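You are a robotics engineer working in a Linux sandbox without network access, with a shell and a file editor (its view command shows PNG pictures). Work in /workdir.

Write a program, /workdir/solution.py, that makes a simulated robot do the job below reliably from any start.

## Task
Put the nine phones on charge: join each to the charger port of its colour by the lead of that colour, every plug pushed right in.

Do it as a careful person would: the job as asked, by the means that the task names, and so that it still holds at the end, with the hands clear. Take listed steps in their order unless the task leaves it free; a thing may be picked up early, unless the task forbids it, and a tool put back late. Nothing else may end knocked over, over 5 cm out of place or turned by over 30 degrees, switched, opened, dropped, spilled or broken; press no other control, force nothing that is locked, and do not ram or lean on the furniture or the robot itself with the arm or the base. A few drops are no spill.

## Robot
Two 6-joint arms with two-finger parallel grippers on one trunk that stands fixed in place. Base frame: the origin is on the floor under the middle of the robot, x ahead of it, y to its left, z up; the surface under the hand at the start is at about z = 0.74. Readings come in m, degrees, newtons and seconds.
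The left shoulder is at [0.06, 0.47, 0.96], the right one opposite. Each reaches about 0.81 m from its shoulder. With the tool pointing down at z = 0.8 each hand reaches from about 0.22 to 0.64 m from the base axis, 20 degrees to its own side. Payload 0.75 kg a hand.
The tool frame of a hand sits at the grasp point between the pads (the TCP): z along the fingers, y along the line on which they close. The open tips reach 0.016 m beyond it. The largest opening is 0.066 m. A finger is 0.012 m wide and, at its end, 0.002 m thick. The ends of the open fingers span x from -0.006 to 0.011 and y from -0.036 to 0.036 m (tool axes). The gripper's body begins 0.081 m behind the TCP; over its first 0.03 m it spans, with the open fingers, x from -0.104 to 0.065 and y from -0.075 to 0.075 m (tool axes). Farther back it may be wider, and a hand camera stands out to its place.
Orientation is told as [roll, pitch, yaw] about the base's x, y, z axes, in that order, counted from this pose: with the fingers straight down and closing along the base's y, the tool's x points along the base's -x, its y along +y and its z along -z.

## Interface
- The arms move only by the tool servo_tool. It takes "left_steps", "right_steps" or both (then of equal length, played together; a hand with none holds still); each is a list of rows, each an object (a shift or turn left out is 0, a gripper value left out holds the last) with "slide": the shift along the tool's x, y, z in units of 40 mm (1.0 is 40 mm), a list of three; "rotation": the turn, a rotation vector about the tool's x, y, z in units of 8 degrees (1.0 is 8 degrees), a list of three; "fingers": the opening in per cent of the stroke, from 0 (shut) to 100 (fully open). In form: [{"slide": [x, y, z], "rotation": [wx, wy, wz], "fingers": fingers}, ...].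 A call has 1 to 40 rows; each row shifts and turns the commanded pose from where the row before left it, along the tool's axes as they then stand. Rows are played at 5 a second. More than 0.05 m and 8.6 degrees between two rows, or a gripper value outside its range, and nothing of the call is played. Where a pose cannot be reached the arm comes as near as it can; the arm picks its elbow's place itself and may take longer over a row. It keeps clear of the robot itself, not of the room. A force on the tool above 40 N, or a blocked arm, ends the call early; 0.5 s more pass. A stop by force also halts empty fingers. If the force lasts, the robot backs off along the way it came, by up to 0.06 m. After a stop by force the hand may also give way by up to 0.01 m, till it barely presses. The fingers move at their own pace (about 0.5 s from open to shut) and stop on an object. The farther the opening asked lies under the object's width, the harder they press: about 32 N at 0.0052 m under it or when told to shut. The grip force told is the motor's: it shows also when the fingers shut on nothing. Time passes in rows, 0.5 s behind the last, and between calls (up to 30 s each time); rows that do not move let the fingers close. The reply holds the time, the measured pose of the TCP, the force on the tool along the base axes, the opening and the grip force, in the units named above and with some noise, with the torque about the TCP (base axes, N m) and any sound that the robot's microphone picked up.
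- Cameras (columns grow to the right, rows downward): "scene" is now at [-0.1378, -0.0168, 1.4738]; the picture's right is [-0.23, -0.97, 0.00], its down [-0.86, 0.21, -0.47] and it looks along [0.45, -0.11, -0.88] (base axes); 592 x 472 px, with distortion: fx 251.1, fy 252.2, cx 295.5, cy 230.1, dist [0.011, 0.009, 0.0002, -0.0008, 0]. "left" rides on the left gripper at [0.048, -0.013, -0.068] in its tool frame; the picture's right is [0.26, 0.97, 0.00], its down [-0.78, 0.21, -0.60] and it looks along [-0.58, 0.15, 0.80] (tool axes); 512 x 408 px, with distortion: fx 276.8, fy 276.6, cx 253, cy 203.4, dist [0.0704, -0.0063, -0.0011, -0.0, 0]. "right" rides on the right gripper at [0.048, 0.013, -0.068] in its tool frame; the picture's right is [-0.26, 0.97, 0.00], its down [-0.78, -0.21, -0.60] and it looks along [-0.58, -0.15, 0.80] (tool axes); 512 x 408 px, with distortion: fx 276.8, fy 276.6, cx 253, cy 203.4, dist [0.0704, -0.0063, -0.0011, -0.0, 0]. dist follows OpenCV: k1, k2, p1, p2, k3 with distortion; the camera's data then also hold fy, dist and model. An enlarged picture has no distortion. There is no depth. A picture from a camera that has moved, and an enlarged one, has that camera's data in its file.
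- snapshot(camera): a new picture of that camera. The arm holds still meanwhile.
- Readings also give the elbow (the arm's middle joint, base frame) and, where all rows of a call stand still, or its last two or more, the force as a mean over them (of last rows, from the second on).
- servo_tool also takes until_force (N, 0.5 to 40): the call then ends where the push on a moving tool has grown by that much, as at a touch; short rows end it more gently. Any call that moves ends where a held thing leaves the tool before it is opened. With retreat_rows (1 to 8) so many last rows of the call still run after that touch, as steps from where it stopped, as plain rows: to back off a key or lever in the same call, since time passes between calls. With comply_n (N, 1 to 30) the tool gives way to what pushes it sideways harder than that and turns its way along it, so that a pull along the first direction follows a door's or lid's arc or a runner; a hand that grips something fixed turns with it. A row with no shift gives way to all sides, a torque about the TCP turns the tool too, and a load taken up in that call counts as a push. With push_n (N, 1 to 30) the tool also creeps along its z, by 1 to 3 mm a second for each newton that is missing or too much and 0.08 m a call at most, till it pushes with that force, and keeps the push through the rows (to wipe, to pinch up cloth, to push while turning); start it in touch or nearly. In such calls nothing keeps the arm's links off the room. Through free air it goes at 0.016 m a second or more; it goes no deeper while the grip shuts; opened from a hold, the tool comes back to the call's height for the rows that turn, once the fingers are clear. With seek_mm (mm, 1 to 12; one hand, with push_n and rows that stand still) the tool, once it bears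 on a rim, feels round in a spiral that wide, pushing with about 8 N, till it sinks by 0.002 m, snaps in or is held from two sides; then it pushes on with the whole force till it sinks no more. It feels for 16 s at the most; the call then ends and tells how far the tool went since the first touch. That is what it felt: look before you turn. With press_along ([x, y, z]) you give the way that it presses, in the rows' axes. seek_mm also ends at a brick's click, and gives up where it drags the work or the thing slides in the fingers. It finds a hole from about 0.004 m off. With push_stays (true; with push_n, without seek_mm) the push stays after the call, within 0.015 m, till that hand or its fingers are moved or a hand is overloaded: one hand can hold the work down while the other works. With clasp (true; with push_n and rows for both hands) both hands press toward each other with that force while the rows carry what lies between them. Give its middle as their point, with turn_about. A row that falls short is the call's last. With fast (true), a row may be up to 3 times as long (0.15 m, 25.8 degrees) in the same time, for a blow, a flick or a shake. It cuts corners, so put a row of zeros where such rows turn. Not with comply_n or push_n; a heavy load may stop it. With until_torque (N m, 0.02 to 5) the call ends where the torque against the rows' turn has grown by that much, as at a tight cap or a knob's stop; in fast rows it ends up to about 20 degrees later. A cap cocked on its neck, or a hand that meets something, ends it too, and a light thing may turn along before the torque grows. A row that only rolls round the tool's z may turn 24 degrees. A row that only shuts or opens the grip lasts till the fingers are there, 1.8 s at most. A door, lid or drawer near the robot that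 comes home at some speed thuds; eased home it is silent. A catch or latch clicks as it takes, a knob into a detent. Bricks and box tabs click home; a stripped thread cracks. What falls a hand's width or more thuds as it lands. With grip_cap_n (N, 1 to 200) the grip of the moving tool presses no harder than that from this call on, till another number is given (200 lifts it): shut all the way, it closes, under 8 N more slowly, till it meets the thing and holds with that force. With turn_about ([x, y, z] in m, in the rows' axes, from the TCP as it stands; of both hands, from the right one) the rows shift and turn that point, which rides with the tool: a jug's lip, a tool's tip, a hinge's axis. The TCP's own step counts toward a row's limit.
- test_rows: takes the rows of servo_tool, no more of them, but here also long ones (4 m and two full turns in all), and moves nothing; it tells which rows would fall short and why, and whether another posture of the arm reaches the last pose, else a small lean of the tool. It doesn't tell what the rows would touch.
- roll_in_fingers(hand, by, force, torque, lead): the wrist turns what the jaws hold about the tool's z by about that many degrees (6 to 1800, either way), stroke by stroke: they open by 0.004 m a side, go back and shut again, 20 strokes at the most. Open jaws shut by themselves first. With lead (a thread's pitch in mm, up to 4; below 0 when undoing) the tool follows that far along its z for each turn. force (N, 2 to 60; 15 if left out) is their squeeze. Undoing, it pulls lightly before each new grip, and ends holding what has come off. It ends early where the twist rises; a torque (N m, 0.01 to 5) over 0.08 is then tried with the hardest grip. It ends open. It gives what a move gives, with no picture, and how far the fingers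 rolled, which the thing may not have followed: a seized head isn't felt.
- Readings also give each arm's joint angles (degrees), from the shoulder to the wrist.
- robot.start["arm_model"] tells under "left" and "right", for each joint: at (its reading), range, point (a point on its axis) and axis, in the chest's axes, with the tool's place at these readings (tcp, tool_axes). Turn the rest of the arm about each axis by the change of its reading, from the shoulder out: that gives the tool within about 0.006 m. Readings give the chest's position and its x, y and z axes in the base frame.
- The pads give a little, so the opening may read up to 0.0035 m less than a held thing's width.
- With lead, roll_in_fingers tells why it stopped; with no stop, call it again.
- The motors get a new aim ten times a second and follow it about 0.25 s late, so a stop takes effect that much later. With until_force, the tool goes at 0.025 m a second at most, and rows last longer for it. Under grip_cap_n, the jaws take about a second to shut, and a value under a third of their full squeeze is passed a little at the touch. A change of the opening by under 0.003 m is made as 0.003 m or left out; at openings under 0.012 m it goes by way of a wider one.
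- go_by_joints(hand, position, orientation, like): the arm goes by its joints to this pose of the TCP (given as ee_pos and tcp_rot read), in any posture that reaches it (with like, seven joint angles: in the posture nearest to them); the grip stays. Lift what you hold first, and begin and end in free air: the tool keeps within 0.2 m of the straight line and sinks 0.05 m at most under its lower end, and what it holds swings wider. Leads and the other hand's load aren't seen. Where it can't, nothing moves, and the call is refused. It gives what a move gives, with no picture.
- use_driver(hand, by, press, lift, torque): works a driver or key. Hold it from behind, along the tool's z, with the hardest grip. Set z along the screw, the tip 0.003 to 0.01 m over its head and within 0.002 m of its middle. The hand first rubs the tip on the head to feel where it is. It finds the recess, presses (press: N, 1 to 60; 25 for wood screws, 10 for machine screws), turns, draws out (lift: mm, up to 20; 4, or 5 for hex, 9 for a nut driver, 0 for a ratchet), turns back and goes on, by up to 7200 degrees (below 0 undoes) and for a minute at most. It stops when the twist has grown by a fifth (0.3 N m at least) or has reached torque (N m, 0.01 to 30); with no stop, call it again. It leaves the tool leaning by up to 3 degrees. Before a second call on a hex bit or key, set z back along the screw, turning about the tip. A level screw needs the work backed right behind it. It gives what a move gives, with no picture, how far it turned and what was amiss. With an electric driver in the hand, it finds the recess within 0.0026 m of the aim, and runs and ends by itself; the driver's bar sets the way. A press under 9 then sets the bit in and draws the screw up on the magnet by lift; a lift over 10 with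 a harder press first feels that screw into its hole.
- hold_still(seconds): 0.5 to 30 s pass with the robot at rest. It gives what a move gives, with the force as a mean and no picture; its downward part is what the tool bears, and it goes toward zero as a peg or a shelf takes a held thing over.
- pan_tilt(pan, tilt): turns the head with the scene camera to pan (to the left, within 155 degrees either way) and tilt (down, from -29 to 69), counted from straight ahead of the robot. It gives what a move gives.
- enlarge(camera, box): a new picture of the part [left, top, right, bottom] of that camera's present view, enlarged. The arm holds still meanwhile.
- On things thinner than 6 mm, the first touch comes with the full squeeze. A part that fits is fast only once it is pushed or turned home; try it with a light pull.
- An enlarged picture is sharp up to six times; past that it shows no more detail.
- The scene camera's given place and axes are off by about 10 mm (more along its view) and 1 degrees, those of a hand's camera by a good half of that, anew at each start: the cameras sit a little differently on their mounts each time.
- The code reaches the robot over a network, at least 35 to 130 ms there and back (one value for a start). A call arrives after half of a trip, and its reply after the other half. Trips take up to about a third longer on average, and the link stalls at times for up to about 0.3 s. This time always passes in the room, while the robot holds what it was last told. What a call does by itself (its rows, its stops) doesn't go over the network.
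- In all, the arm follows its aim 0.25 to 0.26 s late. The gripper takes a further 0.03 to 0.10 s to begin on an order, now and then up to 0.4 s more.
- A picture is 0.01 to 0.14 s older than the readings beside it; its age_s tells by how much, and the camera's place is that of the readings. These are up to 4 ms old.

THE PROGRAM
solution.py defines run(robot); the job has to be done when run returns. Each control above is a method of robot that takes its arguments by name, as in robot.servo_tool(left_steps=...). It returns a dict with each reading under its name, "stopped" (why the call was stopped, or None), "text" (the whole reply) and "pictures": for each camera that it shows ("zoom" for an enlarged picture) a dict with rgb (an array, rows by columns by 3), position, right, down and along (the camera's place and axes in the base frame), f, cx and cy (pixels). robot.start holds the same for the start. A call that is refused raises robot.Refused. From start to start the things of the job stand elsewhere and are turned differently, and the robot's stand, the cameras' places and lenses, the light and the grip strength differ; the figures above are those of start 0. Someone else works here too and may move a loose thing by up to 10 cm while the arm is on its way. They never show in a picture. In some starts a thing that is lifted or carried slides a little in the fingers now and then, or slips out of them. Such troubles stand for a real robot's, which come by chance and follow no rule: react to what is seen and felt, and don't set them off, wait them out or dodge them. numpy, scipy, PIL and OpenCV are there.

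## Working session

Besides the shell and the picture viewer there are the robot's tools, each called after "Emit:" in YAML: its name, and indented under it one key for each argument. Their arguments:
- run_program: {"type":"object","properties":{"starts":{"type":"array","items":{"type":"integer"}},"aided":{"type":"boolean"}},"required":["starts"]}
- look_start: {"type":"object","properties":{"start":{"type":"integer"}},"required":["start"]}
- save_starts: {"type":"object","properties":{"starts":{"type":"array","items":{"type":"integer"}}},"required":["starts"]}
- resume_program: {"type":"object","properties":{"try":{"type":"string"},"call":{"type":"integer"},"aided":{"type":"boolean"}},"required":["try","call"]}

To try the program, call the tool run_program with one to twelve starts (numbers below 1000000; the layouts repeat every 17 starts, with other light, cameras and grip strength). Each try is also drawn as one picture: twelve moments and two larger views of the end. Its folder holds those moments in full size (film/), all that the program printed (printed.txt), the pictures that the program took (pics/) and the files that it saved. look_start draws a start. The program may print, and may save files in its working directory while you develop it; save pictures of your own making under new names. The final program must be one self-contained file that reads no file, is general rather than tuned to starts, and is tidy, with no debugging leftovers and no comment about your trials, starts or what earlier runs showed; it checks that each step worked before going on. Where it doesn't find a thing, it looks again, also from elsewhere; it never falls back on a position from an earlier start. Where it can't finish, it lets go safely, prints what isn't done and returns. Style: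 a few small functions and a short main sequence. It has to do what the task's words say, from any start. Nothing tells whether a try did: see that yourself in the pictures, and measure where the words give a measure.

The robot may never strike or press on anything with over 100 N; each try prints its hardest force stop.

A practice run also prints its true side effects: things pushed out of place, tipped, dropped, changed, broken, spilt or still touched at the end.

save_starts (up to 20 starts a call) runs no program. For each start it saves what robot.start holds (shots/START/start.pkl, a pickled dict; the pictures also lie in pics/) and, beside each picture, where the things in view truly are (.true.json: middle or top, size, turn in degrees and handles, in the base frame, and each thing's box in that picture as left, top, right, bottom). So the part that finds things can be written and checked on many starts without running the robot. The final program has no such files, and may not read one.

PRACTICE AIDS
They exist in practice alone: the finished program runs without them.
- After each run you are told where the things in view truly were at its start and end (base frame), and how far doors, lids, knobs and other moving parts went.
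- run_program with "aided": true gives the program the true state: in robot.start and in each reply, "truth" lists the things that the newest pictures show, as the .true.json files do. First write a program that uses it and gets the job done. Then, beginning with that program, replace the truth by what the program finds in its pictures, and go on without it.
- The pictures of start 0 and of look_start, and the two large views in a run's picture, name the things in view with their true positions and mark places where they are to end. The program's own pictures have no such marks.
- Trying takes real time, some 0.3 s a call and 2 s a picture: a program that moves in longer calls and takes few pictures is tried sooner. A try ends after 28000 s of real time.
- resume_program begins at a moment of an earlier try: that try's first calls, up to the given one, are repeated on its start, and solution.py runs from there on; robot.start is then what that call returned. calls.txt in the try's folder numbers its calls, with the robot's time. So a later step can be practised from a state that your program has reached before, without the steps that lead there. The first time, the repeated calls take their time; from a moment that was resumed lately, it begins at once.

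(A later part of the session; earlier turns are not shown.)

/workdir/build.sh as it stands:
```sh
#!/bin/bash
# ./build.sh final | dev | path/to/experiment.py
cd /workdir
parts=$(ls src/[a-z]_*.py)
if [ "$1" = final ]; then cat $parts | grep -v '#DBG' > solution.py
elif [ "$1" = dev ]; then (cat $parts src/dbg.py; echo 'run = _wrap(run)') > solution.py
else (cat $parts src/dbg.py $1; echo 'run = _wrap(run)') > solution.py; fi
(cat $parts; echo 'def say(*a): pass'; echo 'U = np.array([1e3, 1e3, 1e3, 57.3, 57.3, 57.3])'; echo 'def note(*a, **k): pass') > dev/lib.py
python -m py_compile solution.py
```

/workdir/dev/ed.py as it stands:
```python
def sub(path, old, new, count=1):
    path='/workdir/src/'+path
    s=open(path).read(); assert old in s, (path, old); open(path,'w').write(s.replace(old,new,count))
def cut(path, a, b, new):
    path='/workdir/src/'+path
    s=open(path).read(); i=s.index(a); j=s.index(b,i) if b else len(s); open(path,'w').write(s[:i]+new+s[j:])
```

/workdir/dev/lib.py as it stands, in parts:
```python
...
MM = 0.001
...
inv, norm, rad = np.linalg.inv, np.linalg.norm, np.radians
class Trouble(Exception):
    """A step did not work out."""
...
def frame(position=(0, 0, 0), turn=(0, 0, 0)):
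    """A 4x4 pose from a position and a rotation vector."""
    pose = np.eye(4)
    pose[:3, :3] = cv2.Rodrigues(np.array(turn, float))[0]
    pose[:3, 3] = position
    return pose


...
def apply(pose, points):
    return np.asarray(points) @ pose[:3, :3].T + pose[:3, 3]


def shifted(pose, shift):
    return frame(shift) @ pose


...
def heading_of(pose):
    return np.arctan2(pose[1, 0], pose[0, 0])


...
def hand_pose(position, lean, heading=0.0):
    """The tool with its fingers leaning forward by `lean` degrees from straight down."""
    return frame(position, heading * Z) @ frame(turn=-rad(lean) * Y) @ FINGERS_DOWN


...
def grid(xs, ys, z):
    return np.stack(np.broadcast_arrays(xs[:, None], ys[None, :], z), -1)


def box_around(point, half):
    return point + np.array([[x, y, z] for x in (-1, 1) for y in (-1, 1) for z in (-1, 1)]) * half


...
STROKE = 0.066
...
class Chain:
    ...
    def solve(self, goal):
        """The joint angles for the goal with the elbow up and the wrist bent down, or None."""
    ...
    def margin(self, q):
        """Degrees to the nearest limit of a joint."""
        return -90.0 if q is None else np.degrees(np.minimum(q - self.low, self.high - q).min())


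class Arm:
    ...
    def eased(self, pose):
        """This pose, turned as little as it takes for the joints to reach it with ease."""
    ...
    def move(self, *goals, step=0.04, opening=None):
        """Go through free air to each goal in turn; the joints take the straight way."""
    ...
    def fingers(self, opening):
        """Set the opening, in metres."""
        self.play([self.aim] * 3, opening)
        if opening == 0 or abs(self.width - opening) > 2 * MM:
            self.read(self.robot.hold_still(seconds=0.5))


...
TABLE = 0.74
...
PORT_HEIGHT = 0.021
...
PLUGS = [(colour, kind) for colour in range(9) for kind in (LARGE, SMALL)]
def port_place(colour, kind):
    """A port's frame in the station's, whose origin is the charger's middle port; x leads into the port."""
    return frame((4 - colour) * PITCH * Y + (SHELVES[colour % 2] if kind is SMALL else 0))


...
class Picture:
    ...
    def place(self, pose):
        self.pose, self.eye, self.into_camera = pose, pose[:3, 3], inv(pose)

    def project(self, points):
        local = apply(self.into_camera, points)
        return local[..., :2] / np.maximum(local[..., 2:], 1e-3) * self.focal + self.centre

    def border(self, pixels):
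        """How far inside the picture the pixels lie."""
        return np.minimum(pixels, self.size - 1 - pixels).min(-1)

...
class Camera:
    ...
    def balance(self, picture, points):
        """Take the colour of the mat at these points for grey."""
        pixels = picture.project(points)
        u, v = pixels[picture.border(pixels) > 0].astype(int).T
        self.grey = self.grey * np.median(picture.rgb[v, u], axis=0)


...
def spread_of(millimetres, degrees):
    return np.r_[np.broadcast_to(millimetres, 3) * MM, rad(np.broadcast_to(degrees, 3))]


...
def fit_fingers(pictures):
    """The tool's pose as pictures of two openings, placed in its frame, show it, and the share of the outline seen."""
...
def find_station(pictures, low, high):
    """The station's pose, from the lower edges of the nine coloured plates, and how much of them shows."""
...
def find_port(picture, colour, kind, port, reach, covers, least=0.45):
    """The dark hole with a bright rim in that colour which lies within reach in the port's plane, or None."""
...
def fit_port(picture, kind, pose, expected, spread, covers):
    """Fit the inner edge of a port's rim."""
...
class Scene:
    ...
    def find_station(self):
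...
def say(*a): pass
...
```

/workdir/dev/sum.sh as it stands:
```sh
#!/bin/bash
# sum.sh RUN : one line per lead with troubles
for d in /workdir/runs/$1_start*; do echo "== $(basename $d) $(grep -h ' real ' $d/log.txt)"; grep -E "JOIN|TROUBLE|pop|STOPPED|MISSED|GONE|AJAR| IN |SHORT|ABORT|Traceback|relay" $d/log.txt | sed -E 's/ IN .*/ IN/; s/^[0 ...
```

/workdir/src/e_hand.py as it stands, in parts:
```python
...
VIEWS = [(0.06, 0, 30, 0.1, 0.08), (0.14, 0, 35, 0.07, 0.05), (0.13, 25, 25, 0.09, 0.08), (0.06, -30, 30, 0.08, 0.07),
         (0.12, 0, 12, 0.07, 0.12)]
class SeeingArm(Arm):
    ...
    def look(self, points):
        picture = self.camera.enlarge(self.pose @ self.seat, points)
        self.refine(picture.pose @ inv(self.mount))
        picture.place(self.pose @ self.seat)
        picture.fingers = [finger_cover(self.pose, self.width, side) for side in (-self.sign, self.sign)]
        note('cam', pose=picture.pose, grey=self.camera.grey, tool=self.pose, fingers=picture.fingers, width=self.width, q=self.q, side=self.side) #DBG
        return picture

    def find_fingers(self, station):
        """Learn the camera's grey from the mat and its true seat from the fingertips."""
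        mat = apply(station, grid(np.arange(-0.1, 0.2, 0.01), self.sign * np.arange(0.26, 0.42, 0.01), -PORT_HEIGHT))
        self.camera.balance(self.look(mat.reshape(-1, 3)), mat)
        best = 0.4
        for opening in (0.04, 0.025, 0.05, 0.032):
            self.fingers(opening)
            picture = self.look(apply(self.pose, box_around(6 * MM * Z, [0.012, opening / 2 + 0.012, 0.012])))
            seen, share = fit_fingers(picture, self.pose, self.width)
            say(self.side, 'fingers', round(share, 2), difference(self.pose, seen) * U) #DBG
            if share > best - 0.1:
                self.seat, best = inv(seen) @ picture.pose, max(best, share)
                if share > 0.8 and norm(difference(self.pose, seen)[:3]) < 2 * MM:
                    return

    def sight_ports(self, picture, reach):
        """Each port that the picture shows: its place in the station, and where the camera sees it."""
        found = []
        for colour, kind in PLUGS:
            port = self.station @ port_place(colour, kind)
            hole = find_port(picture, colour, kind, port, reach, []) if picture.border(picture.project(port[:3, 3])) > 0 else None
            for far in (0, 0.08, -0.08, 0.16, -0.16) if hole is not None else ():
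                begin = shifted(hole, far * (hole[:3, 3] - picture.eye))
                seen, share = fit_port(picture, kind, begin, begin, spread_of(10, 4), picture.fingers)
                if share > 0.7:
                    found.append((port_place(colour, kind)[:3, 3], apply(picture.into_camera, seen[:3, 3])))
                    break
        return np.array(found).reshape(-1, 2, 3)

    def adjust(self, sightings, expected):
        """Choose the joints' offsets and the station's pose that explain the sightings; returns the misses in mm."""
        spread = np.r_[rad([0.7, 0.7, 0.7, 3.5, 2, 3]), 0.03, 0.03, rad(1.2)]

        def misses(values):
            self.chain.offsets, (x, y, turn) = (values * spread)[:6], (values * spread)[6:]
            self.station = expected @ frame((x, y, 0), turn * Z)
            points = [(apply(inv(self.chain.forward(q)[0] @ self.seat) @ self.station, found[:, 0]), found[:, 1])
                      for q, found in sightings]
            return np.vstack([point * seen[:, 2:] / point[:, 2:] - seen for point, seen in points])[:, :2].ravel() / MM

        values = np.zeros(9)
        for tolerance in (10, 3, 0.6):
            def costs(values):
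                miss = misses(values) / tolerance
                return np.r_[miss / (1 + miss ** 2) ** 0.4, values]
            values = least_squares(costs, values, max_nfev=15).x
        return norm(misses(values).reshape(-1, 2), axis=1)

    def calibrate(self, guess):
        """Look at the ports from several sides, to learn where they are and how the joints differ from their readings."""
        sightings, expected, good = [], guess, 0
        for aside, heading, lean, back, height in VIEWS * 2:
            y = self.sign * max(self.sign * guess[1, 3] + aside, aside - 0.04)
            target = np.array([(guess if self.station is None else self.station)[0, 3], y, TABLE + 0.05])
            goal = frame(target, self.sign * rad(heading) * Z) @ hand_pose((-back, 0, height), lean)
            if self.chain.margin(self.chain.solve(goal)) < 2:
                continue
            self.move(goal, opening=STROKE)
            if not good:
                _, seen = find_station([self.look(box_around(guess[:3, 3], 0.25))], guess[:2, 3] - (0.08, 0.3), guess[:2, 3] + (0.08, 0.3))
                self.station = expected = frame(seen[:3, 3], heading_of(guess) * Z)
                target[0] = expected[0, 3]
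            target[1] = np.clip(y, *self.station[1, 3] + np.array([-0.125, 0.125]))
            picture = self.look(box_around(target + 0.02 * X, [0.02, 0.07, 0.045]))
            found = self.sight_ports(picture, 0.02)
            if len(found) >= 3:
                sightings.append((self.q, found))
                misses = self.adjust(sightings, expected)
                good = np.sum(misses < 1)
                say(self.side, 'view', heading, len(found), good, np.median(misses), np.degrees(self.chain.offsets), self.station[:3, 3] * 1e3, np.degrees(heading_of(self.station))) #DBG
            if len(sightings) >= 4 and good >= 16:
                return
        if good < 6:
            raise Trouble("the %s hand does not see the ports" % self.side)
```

View /workdir/tmp/a.png

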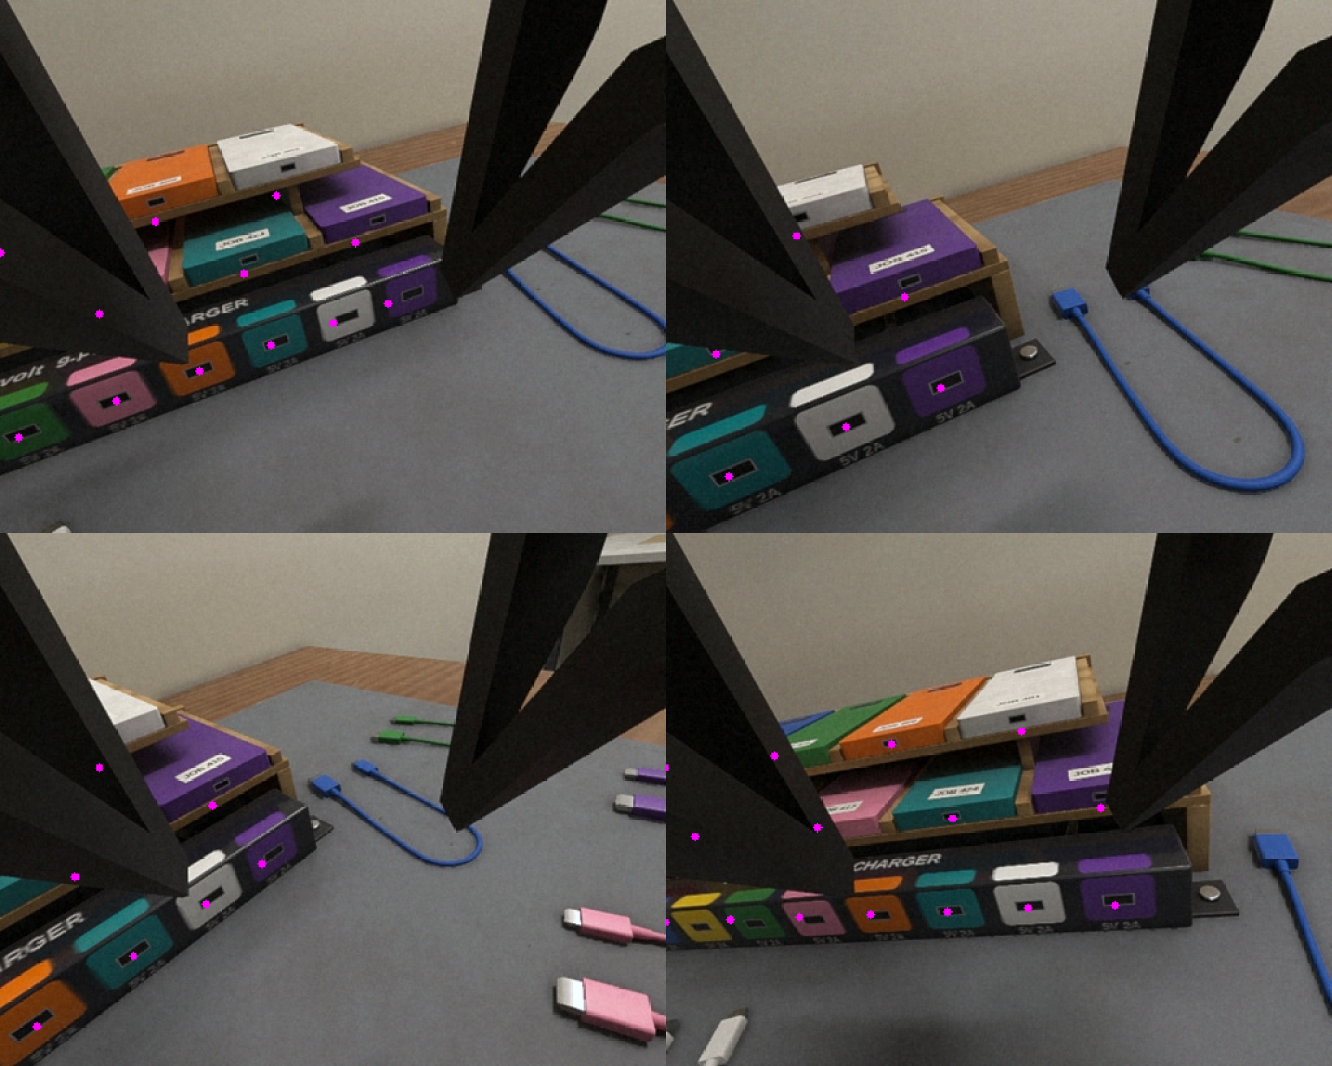

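```bash
cd /workdir/dev; cat > p3.py <<'EOF'
from ed import *
cut('e_hand.py','    def find_fingers(','    def adjust(','''    def find_fingers(self, station):
        """Learn the camera's grey from the mat and its true seat from the fingertips."""
        mat = apply(station, grid(np.arange(-0.1, 0.2, 0.01), self.sign * np.arange(0.26, 0.42, 0.01), -PORT_HEIGHT))
        self.camera.balance(self.look(mat.reshape(-1, 3)), mat)
        for openings in ((0.042, 0.028), (0.05, 0.035), (0.034, 0.02)):
            pictures = []
            for opening in openings:
                self.fingers(opening)
                pictures.append(self.look(apply(self.pose, box_around(6 * MM * Z, [0.014, opening / 2 + 0.014, 0.014]))))
                pictures[-1].place(self.seat)
            seen, share = fit_fingers(pictures)
            if share > 0.8:
                self.seat = inv(seen) @ self.seat
                return
            self.move(self.eased(shifted(self.pose, (-0.02, -0.06 * self.sign, -0.03))))
        raise Trouble("the %s hand does not see its fingers" % self.side)

    def sight_ports(self, station, y):
        """Each port that shows around this y: its place in the station, and where the camera sees it."""
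        middle = apply(station, (0.02, np.clip(y - station[1, 3], -0.125, 0.125), 0.03))
        picture, found = self.look(box_around(middle, [0.02, 0.07, 0.045])), []
        for colour, kind in PLUGS:
            port = station @ port_place(colour, kind)
            hole = find_port(picture, colour, kind, port, 0.02, []) if picture.border(picture.project(port[:3, 3])) > 0 else None
            for far in (0, 0.08, -0.08, 0.16, -0.16) if hole is not None else ():
                begin = shifted(hole, far * (hole[:3, 3] - picture.eye))
                seen, share = fit_port(picture, kind, begin, begin, spread_of(10, 4), picture.fingers)
                if share > 0.7:
                    found.append((port_place(colour, kind)[:3, 3], apply(picture.into_camera, seen[:3, 3])))
                    break
        return np.array(found).reshape(-1, 2, 3)

''')
cut('e_hand.py','    def calibrate(',None,'''    def calibrate(self, guess):
        """Look at the ports from several sides, to learn where they are and how the joints differ from their readings."""
        sightings, good, self.station = [], 0, guess
        for aside, heading, lean, back, height in VIEWS * 2:
            y = self.sign * max(self.sign * guess[1, 3] + aside, aside - 0.04)
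            goal = frame((self.station[0, 3], y, TABLE + 0.05), self.sign * rad(heading) * Z) @ hand_pose((-back, 0, height), lean)
            if self.chain.margin(self.chain.solve(goal)) < 2:
                continue
            self.move(goal, opening=STROKE)
            found = self.sight_ports(self.station, y) if sightings else []
            if len(found) < 4:
                whole = self.look(box_around(guess[:3, 3], 0.25))
                found = self.sight_ports(find_station([whole], guess[:2, 3] - (0.08, 0.3), guess[:2, 3] + (0.08, 0.3))[1], y)
            if len(found) >= 3:
                sightings.append((self.q, found))
                misses = self.adjust(sightings, guess)
                good = np.sum(misses < 1)
                say(self.side, 'view', heading, len(found), good, np.median(misses), np.degrees(self.chain.offsets), self.station[:3, 3] * 1e3, np.degrees(heading_of(self.station))) #DBG
            if len(sightings) >= 4 and good >= 16:
                return
        if good < 6:
            raise Trouble("the %s hand does not see the ports" % self.side)
''')
sub('e_hand.py','''        picture.fingers = [''','''        picture.width = self.width
        picture.fingers = [''')
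EOF
python p3.py; cd ..; ./build.sh dev; dev/sum.sh 024; grep -nE "JOIN|locate|TROUBLE|pick|relay" runs/024_start38/log.txt | sed -n 1,50p | cut -c1-200
```

```text
== 024_start38 1095 real 2477 cpu 64
(white) (teal) (teal) 113 red: + + 188 blue: (blue) m + + 299 yellow: m + 356 TROUBLE no grip fits 356 yellow: 359 TROUBLE no grip fits 359 yellow: 366 TROUBLE something is in the way beside the yellow large 367 yellow: 370 TROUBLE no grip fits 370 yellow: 373 TROUBLE no grip fits 373 green: (green) + + 468 pink: + + 547 orange: + m + 636 teal: + + 718 white: + m + 804 purple: + m m m m + 934 yellow: 945 TEXT 986.1 heard: pop 948 TEXT 991.6 heard: pop, pop m m + + 1044 GONE the blue large 1079 blue: 1083 TROUBLE no grip fits 1083 blue: 1086 TROUBLE no grip fits 1086 blue: 1089 TROUBLE no grip fits 1089 blue: 1092 TROUBLE no grip fits 1092 blue: 1095 TROUBLE no grip fits 
== 024_start42 1281 real 2643 cpu 81
(orange) (orange) (teal) (teal) 133 red: + m m m + 244 blue: (pink) (pink) (pink) (pink) 318 ! pink large is not in the fingers 321 blue: (pink) (pink) (pink) (pink) m + + 485 yellow: (white) + + 584 green: + 638 TEXT 706.5 heard: pop + 674 GONE the yellow large 681 pink: + + 758 orange: + m + 844 teal: 860 TROUBLE something is in the way beside the teal large 861 teal: + + 938 white: + + 1017 purple: + + 1092 yellow: 1113 ! yellow lead is not in view 1114 yellow: 1134 ! yellow lead is not in view 1135 yellow: 1155 ! yellow lead is not in view 1156 yellow: 1176 ! yellow lead is not in view 1177 yellow: 1197 ! yellow lead is not in view 1198 yellow: 1218 ! yellow lead is not in view 1219 yellow: 1239 ! yellow lead is not in view 1240 yellow: 1260 ! yellow lead is not in view 1261 yellow: 1281 ! yellow lead is not in view 1281 ABORTED 
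== 024_start54 455 real 830 cpu 56
(white) (teal) (teal) 110 TROUBLE something is in the way beside the teal large 114 red: + + 191 blue: (teal) 207 TROUBLE something is in the way beside the teal large 208 blue: (teal) 223 TROUBLE something is in the way beside the teal small 224 blue: (teal) 239 TROUBLE something is in the way beside the teal large 240 blue: (teal) 255 TROUBLE something is in the way beside the teal small 256 blue: (teal) 271 TROUBLE something is in the way beside the teal large 272 yellow: (teal) 287 TROUBLE something is in the way beside the teal small 288 yellow: (teal) + + 391 green: (green) 407 TROUBLE something is in the way beside the green large 408 green: (green) 423 TROUBLE something is in the way beside the green large 424 green: (green) 439 TROUBLE something is in the way beside the green small 440 green: (green) 455 TROUBLE something is in the way beside the green large 455 ABORTED 
== 024_start63 197 real 253 cpu 14
60 ! right hand does not see the ports 94 ! right hand does not see the ports 128 ! right hand does not see the ports 162 ! right hand does not see the ports 196 ! right hand does not see the ports 
14:51 locate white {'large': (array([-51.29, -40.72]), 12), 'small': (array([-44.29, -81.94]), 12)}
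15:51 relay white True 1.6 large [ 0.21 -0.3 ]
18:54   pick right 30 [-50.79 -39.03 -17.77] [-0.05  1.17 12.41]
21:72 locate white {'large': (array([ 212.89, -302.14]), -6), 'small': (array([ 203.44, -366.07]), -18)}
22:75 locate teal {'large': (array([ 81.  , 443.55]), -24), 'small': (array([ 58.6 , 406.04]), -30)}
23:75 relay teal True 12.5 large [-0.06 -0.01]
26:78   pick left 25 [ 83.32 442.53 -18.66] [ -0.46  -0.98 -27.89]
29:94 locate teal {'large': (array([-64.11, -16.14]), -6), 'small': (array([-65.29, -64.06]), -12)}
30:94 relay teal True 2.3 large [ 0.24 -0.49]
33:97   pick right 30 [-60.5 -16.1 -18.9] [-1.82 -0.31 -5.07]
36:113 locate teal {'large': (array([ 242.89, -499.14]), -6), 'small': (array([ 246.87, -540.04]), -6)}
37:113 === JOIN red 113.7 142.8
38:119 locate red {'large': (array([-146.  ,  273.55]), -24), 'small': (array([-167.93,  236.96]), -24)}
41:122   pick left 10 [-143.26  273.24  -18.14] [  0.06  -0.34 -25.69]
58:155 locate red {'small': (array([-47.4 ,  74.04]), -30)}
61:158   pick left 25 [-45.5   73.14 -19.93] [ -0.19  -0.28 -32.61]
80:188 === JOIN blue 213.4 142.8
81:195 locate blue {'large': (array([  23.  , -293.45]), -24), 'small': (array([   4.07, -331.04]), -24)}
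82:195 relay blue False 0.3 large [-0.06 -0.01]
85:198   pick right 30 [  23.8  -294.23  -20.02] [ -1.02  -1.61 -22.91]
88:217 locate blue {'large': (array([-66.29, -17.28]), -12), 'small': (array([-91.93, -72.04]), -24)}
91:220   pick left 30 [-63.51 -17.25 -20.13] [  0.33   2.36 -14.27]
118:266 locate blue {'small': (array([-58.97,  20.17]), -36)}
121:269   pick left 25 [-56.49  18.92 -20.22] [ -0.21  -0.19 -40.09]
140:299 === JOIN yellow 328.5 245.7
141:306 locate yellow {'large': (array([-25.11, 456.14]), 6), 'small': (array([-25.13, 413.04]), 6)}
144:309   pick left 10 [-22.06 456.87 -18.65] [ 0.2  -0.27  4.45]
173:356 locate yellow {'small': (array([-10.97, 101.83]), 36)}
174:356 TROUBLE no grip fits
175:356 === JOIN yellow 383.9 245.7
176:359 locate yellow {'small': (array([-10.97, 101.83]), 36)}
177:359 TROUBLE no grip fits
178:359 === JOIN yellow 383.9 245.7
181:366 TROUBLE something is in the way beside the yellow large plug
182:367 === JOIN yellow 398.6 245.7
183:370 locate yellow {'small': (array([ -9.97, 101.83]), 36)}
184:370 TROUBLE no grip fits
185:370 === JOIN yellow 398.6 245.7
186:373 locate yellow {'small': (array([ -9.97, 101.83]), 36)}
187:373 TROUBLE no grip fits
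188:373 === JOIN green 398.6 245.7
189:379 locate green {'large': (array([ 119.48, -389.52]), 30), 'small': (array([ 138.6 , -427.04]), 30)}
190:379 relay green False 0.4 large [-0.06 -0.01]
193:382   pick right 25 [ 117.82 -387.54  -19.18] [-0.38 -0.16 31.18]
196:398 locate green {'large': (array([-65.05, -16.  ]), 0), 'small': (array([-89.36,  19.38]), 48)}
199:401   pick left 30 [-61.32 -14.7  -20.15] [0.14 3.92 0.24]
218:437 locate green {'small': (array([-65.36, -80.38]), -48)}
221:440   pick left 30 [-62.27 -80.73 -20.52] [ -0.2   -0.41 -46.08]
238:468 === JOIN pink 501.2 427.7
239:475 locate pink {'large': (array([ -37.11, -158.14]), -6), 'small': (array([ -46.29, -200.06]), -12)}
```

```bash
cd /workdir/dev; cat sv.py; cat show.py; python sv.py 024_start38 266 306 356 398 437 1083 cols=3
```

```text
"""sv.py run idx... : centre scene tiles of surveys (nearest before given calls), cropped to the station front"""
import sys, pickle, cv2, numpy as np, glob
from tools import montage
ims=[]; opts=dict(a.split('=') for a in sys.argv[1:] if '=' in a)
for a in sys.argv[1:]:
    if '=' in a: continue
    if '_' in a:
        run=glob.glob('/workdir/runs/'+a+'*')[0]; log=pickle.load(open(run+'/log.pkl','rb'))['log']; S=[e for e in log if e['tag']=='survey']; continue
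    e=min(S,key=lambda e:abs(e['call']-int(a))); im=cv2.imdecode(e['rgb'],1)
    if opts.get('full')!='1': im=im[130:540,330:910]
    im=np.clip(im*1.2,0,255).astype('u1'); cv2.putText(im,run[-7:]+' %d'%e['call'],(3,22),0,.7,(0,255,255),2); ims.append(im)
montage(ims,'/workdir/tmp/a.png',int(opts.get('cols',3)),float(opts.get('scale',1)))
"""show.py run calls... : montage of logged pictures with the last fits drawn"""
import sys, pickle, cv2, numpy as np, glob
from tools import montage
run=glob.glob('/workdir/runs/'+sys.argv[1]+'*')[0]
log=pickle.load(open(run+'/log.pkl','rb'))['log']
pics={e['call']:e for e in log if e['tag']=='pic'}
opts=dict(a.split('=') for a in sys.argv[2:] if '=' in a)
calls=[]
for a in sys.argv[2:]:
    if '=' in a: continue
    if '-' in a: lo,hi=map(int,a.split('-')); calls+=[c for c in pics if lo<=c<=hi]
    else: calls.append(max(c for c in pics if c<=int(a)))
ims=[]
for c in calls:
    e=pics[c]; im=cv2.imdecode(e['pic']['rgb'],1); im=np.clip(im*float(opts.get('gain',1.2)),0,255).astype('u1')
    if opts.get('fits','1')=='1':
      for f in log:
        if f['tag']=='fit' and f['pic']==c:
            for u,v in zip(f['px'],f['found']):
                cv2.circle(im,tuple((u*16).astype(int)),20,(0,255,0) if np.linalg.norm(u-v)<1.5 else (255,0,255),-1,cv2.LINE_AA,4)
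    if e['cam']!='scene': im=im[::-1,::-1].copy()
    cv2.putText(im,str(c),(3,22),0,.8,(0,255,255),2); ims.append(im)
montage(ims,'/workdir/tmp/a.png',int(opts.get('cols',4)),float(opts.get('scale',.75)))
```

View /workdir/tmp/a.png

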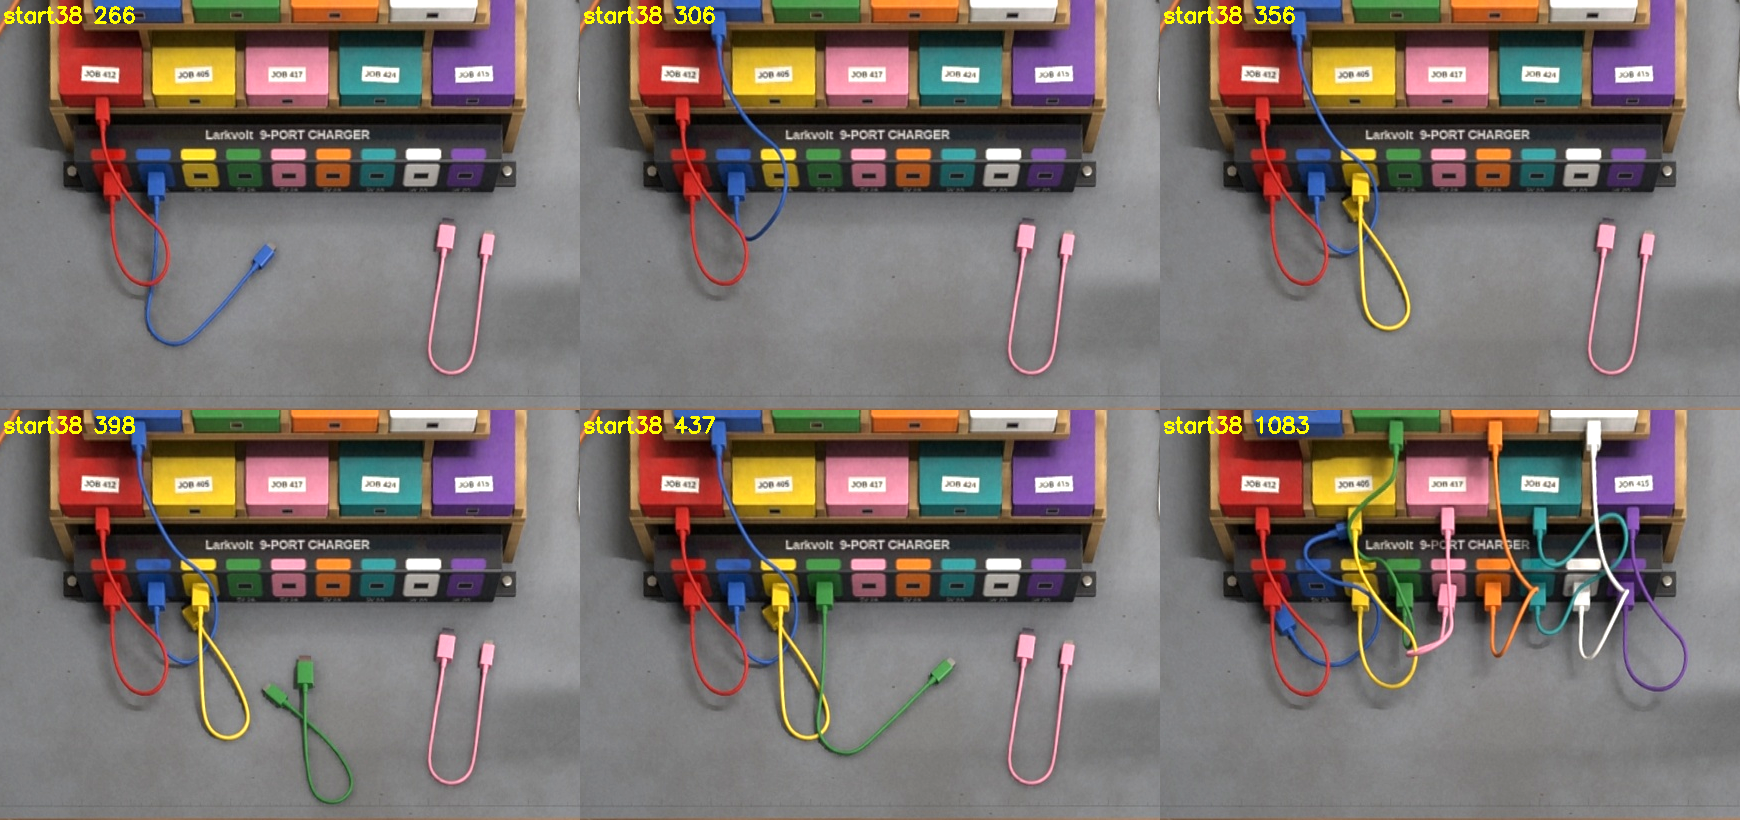

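```bash
cd /workdir/dev; awk '$1>=584 && $1<=681' ../runs/024_start42/log.txt | cut -c1-150; python sv.py 024_start42 485 550 590 625 688 1092 cols=3; cp ../tmp/a.png ../tmp/b.png; python show.py 024_start42 625-652 cols=4
```

```text
584    fit 0.99 [-1.2  -0.42 -0.73  0.06  0.61 -0.2 ]
584 === JOIN green 613.1 644.2
591 locate green {'large': (array([ 161.48, -417.52]), 30), 'small': (array([ 181.07, -457.96]), 24)}
594    fit 1.0 [ 3.09  0.24 -2.08  0.12  0.22  0.01]
594    spot 0.91 [-10.38  13.64  -2.08]
594   pick right 30 [ 151.27 -403.76  -19.06] [ 0.06  0.24 29.32]
596    fit 0.92 [-0.17  0.06 -0.08  0.04  0.35 -0.1 ]
598    at grip [-0.6  -0.83 -0.73  0.12 -0.36  0.03] [-6.5, 2.1, 3.2]
604    held 0.96 [-0.04  0.03  1.   -0.12 -2.23 -0.2 ] 0.0147
606    port 1.0 0.88 [ 0.9   0.31 -0.24 -0.13 -0.04  0.  ] nose [-23.98   5.07  -3.97]
608    port 1.0 0.93 [ 1.16 -0.63 -0.55 -0.14 -0.02  0.02] nose [-13.82   1.74  -0.74]
612      gap 3 [-1.89 -1.24  0.88]
613      gap 0.5 [-1.49 -0.06  0.58]
614      gap -1.5 [ 0.42 -0.47 -0.13]
615    press 5 [ 3.95 -0.45  0.87] [-9.3, -6.4, 2.0] 0
616    press 9 [ 5.83  0.17 -0.03] [-16.2, -10.8, 2.7] 0
617    press 13 [ 7.42  0.56 -0.21] [-19.2, -10.2, 2.7] 0
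618    press 17 [ 7.73  0.65 -0.17] [-22.1, -9.1, 2.9] 0
619   TEXT 681.6 heard: snap
619    press 21 [12.08 -0.09 -0.15] [-19.8, -5.8, -2.8] 1
620    IN [11.99 -0.28 -0.01]
623    fit 0.89 [-0.53 -0.03 -0.51 -0.04  1.43 -0.15]
627 locate green {'small': (array([-108.04,   52.07]), 114)}
630    fit 0.76 [ 1.73 -0.99 -0.51  0.14  0.76 -1.66]
630    spot 0.78 [ 0.18  0.57 -0.51]
630   pick right 30 [-107.85   52.63  -18.23] [ -0.7    0.6  117.65]
632    fit 0.76 [-0.52  0.75 -0.11  0.18 -0.1  -0.05]
634    at grip [-0.43  0.09  0.57 -0.09 -0.12 -0.33] [1.3, 2.7, 1.7]
638   TEXT 706.5 heard: pop
639    held 0.89 [ 1.87  0.27  0.43  0.44  0.08 -0.2 ] 0.011
641    port 1.0 1.0 [ 0.21  0.11  0.6  -0.04 -0.03 -0.01] nose [-19.98   4.4    3.14]
643    port 1.0 1.0 [ 0.3   0.02 -0.33 -0.12 -0.04 -0.01] nose [-11.58   1.79  -1.08]
647      gap 3 [-1.57 -1.84  0.6 ]
648      gap 0.5 [-0.37 -0.01 -0.11]
649      gap -1.5 [ 0.42  0.89 -0.25]
650      gap -1.5 [ 0.41  1.08 -0.4 ]
651      gap -1.5 [ 0.41  1.18 -0.4 ]
652    press 5 [2.75 0.67 0.08] [-5.8, -0.5, 0.2] 0
653    press 9 [ 3.43  0.65 -0.36] [-17.1, -10.7, 0.9] 0
654    press 13 [ 4.04  0.72 -0.37] [-17.6, -8.6, 0.8] 0
655    press 17 [ 5.25  0.51 -0.57] [-24.7, -10.3, -0.6] 0
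656   TEXT 721.4 heard: snap
656    press 21 [ 9.32 -0.47  1.55] [-26.2, -10.4, -1.3] 1
657    IN [ 8.9  -0.81  1.21]
660    fit 0.92 [-1.22  0.53 -1.2   0.8   0.52 -0.81]
663    fit 0.96 [-0.34  0.02 -0.58  0.04  0.43  0.42]
665    fit 0.99 [-1.26  0.17 -0.49  0.31  0.24  0.5 ]
668    fit 0.95 [-0.29 -0.04 -0.47 -0.17 -0.46 -0.36]
670    fit 0.99 [-1.26  0.34 -0.38 -0.24 -0.4  -0.37]
673    fit 0.34 [ 0.51  0.03 -0.11  0.23 -0.03 -0.27]
674 GONE the yellow large plug
677    fit 0.99 [-0.9  -0.24 -0.66  0.03  0.91 -0.13]
679    fit 0.89 [-0.23 -0.22 -0.98 -0.98 -0.02 -0.6 ]
681    fit 0.97 [-1.27  0.98 -0.88  1.08  0.28 -0.65]
681 === JOIN pink 758.0 764.7
```

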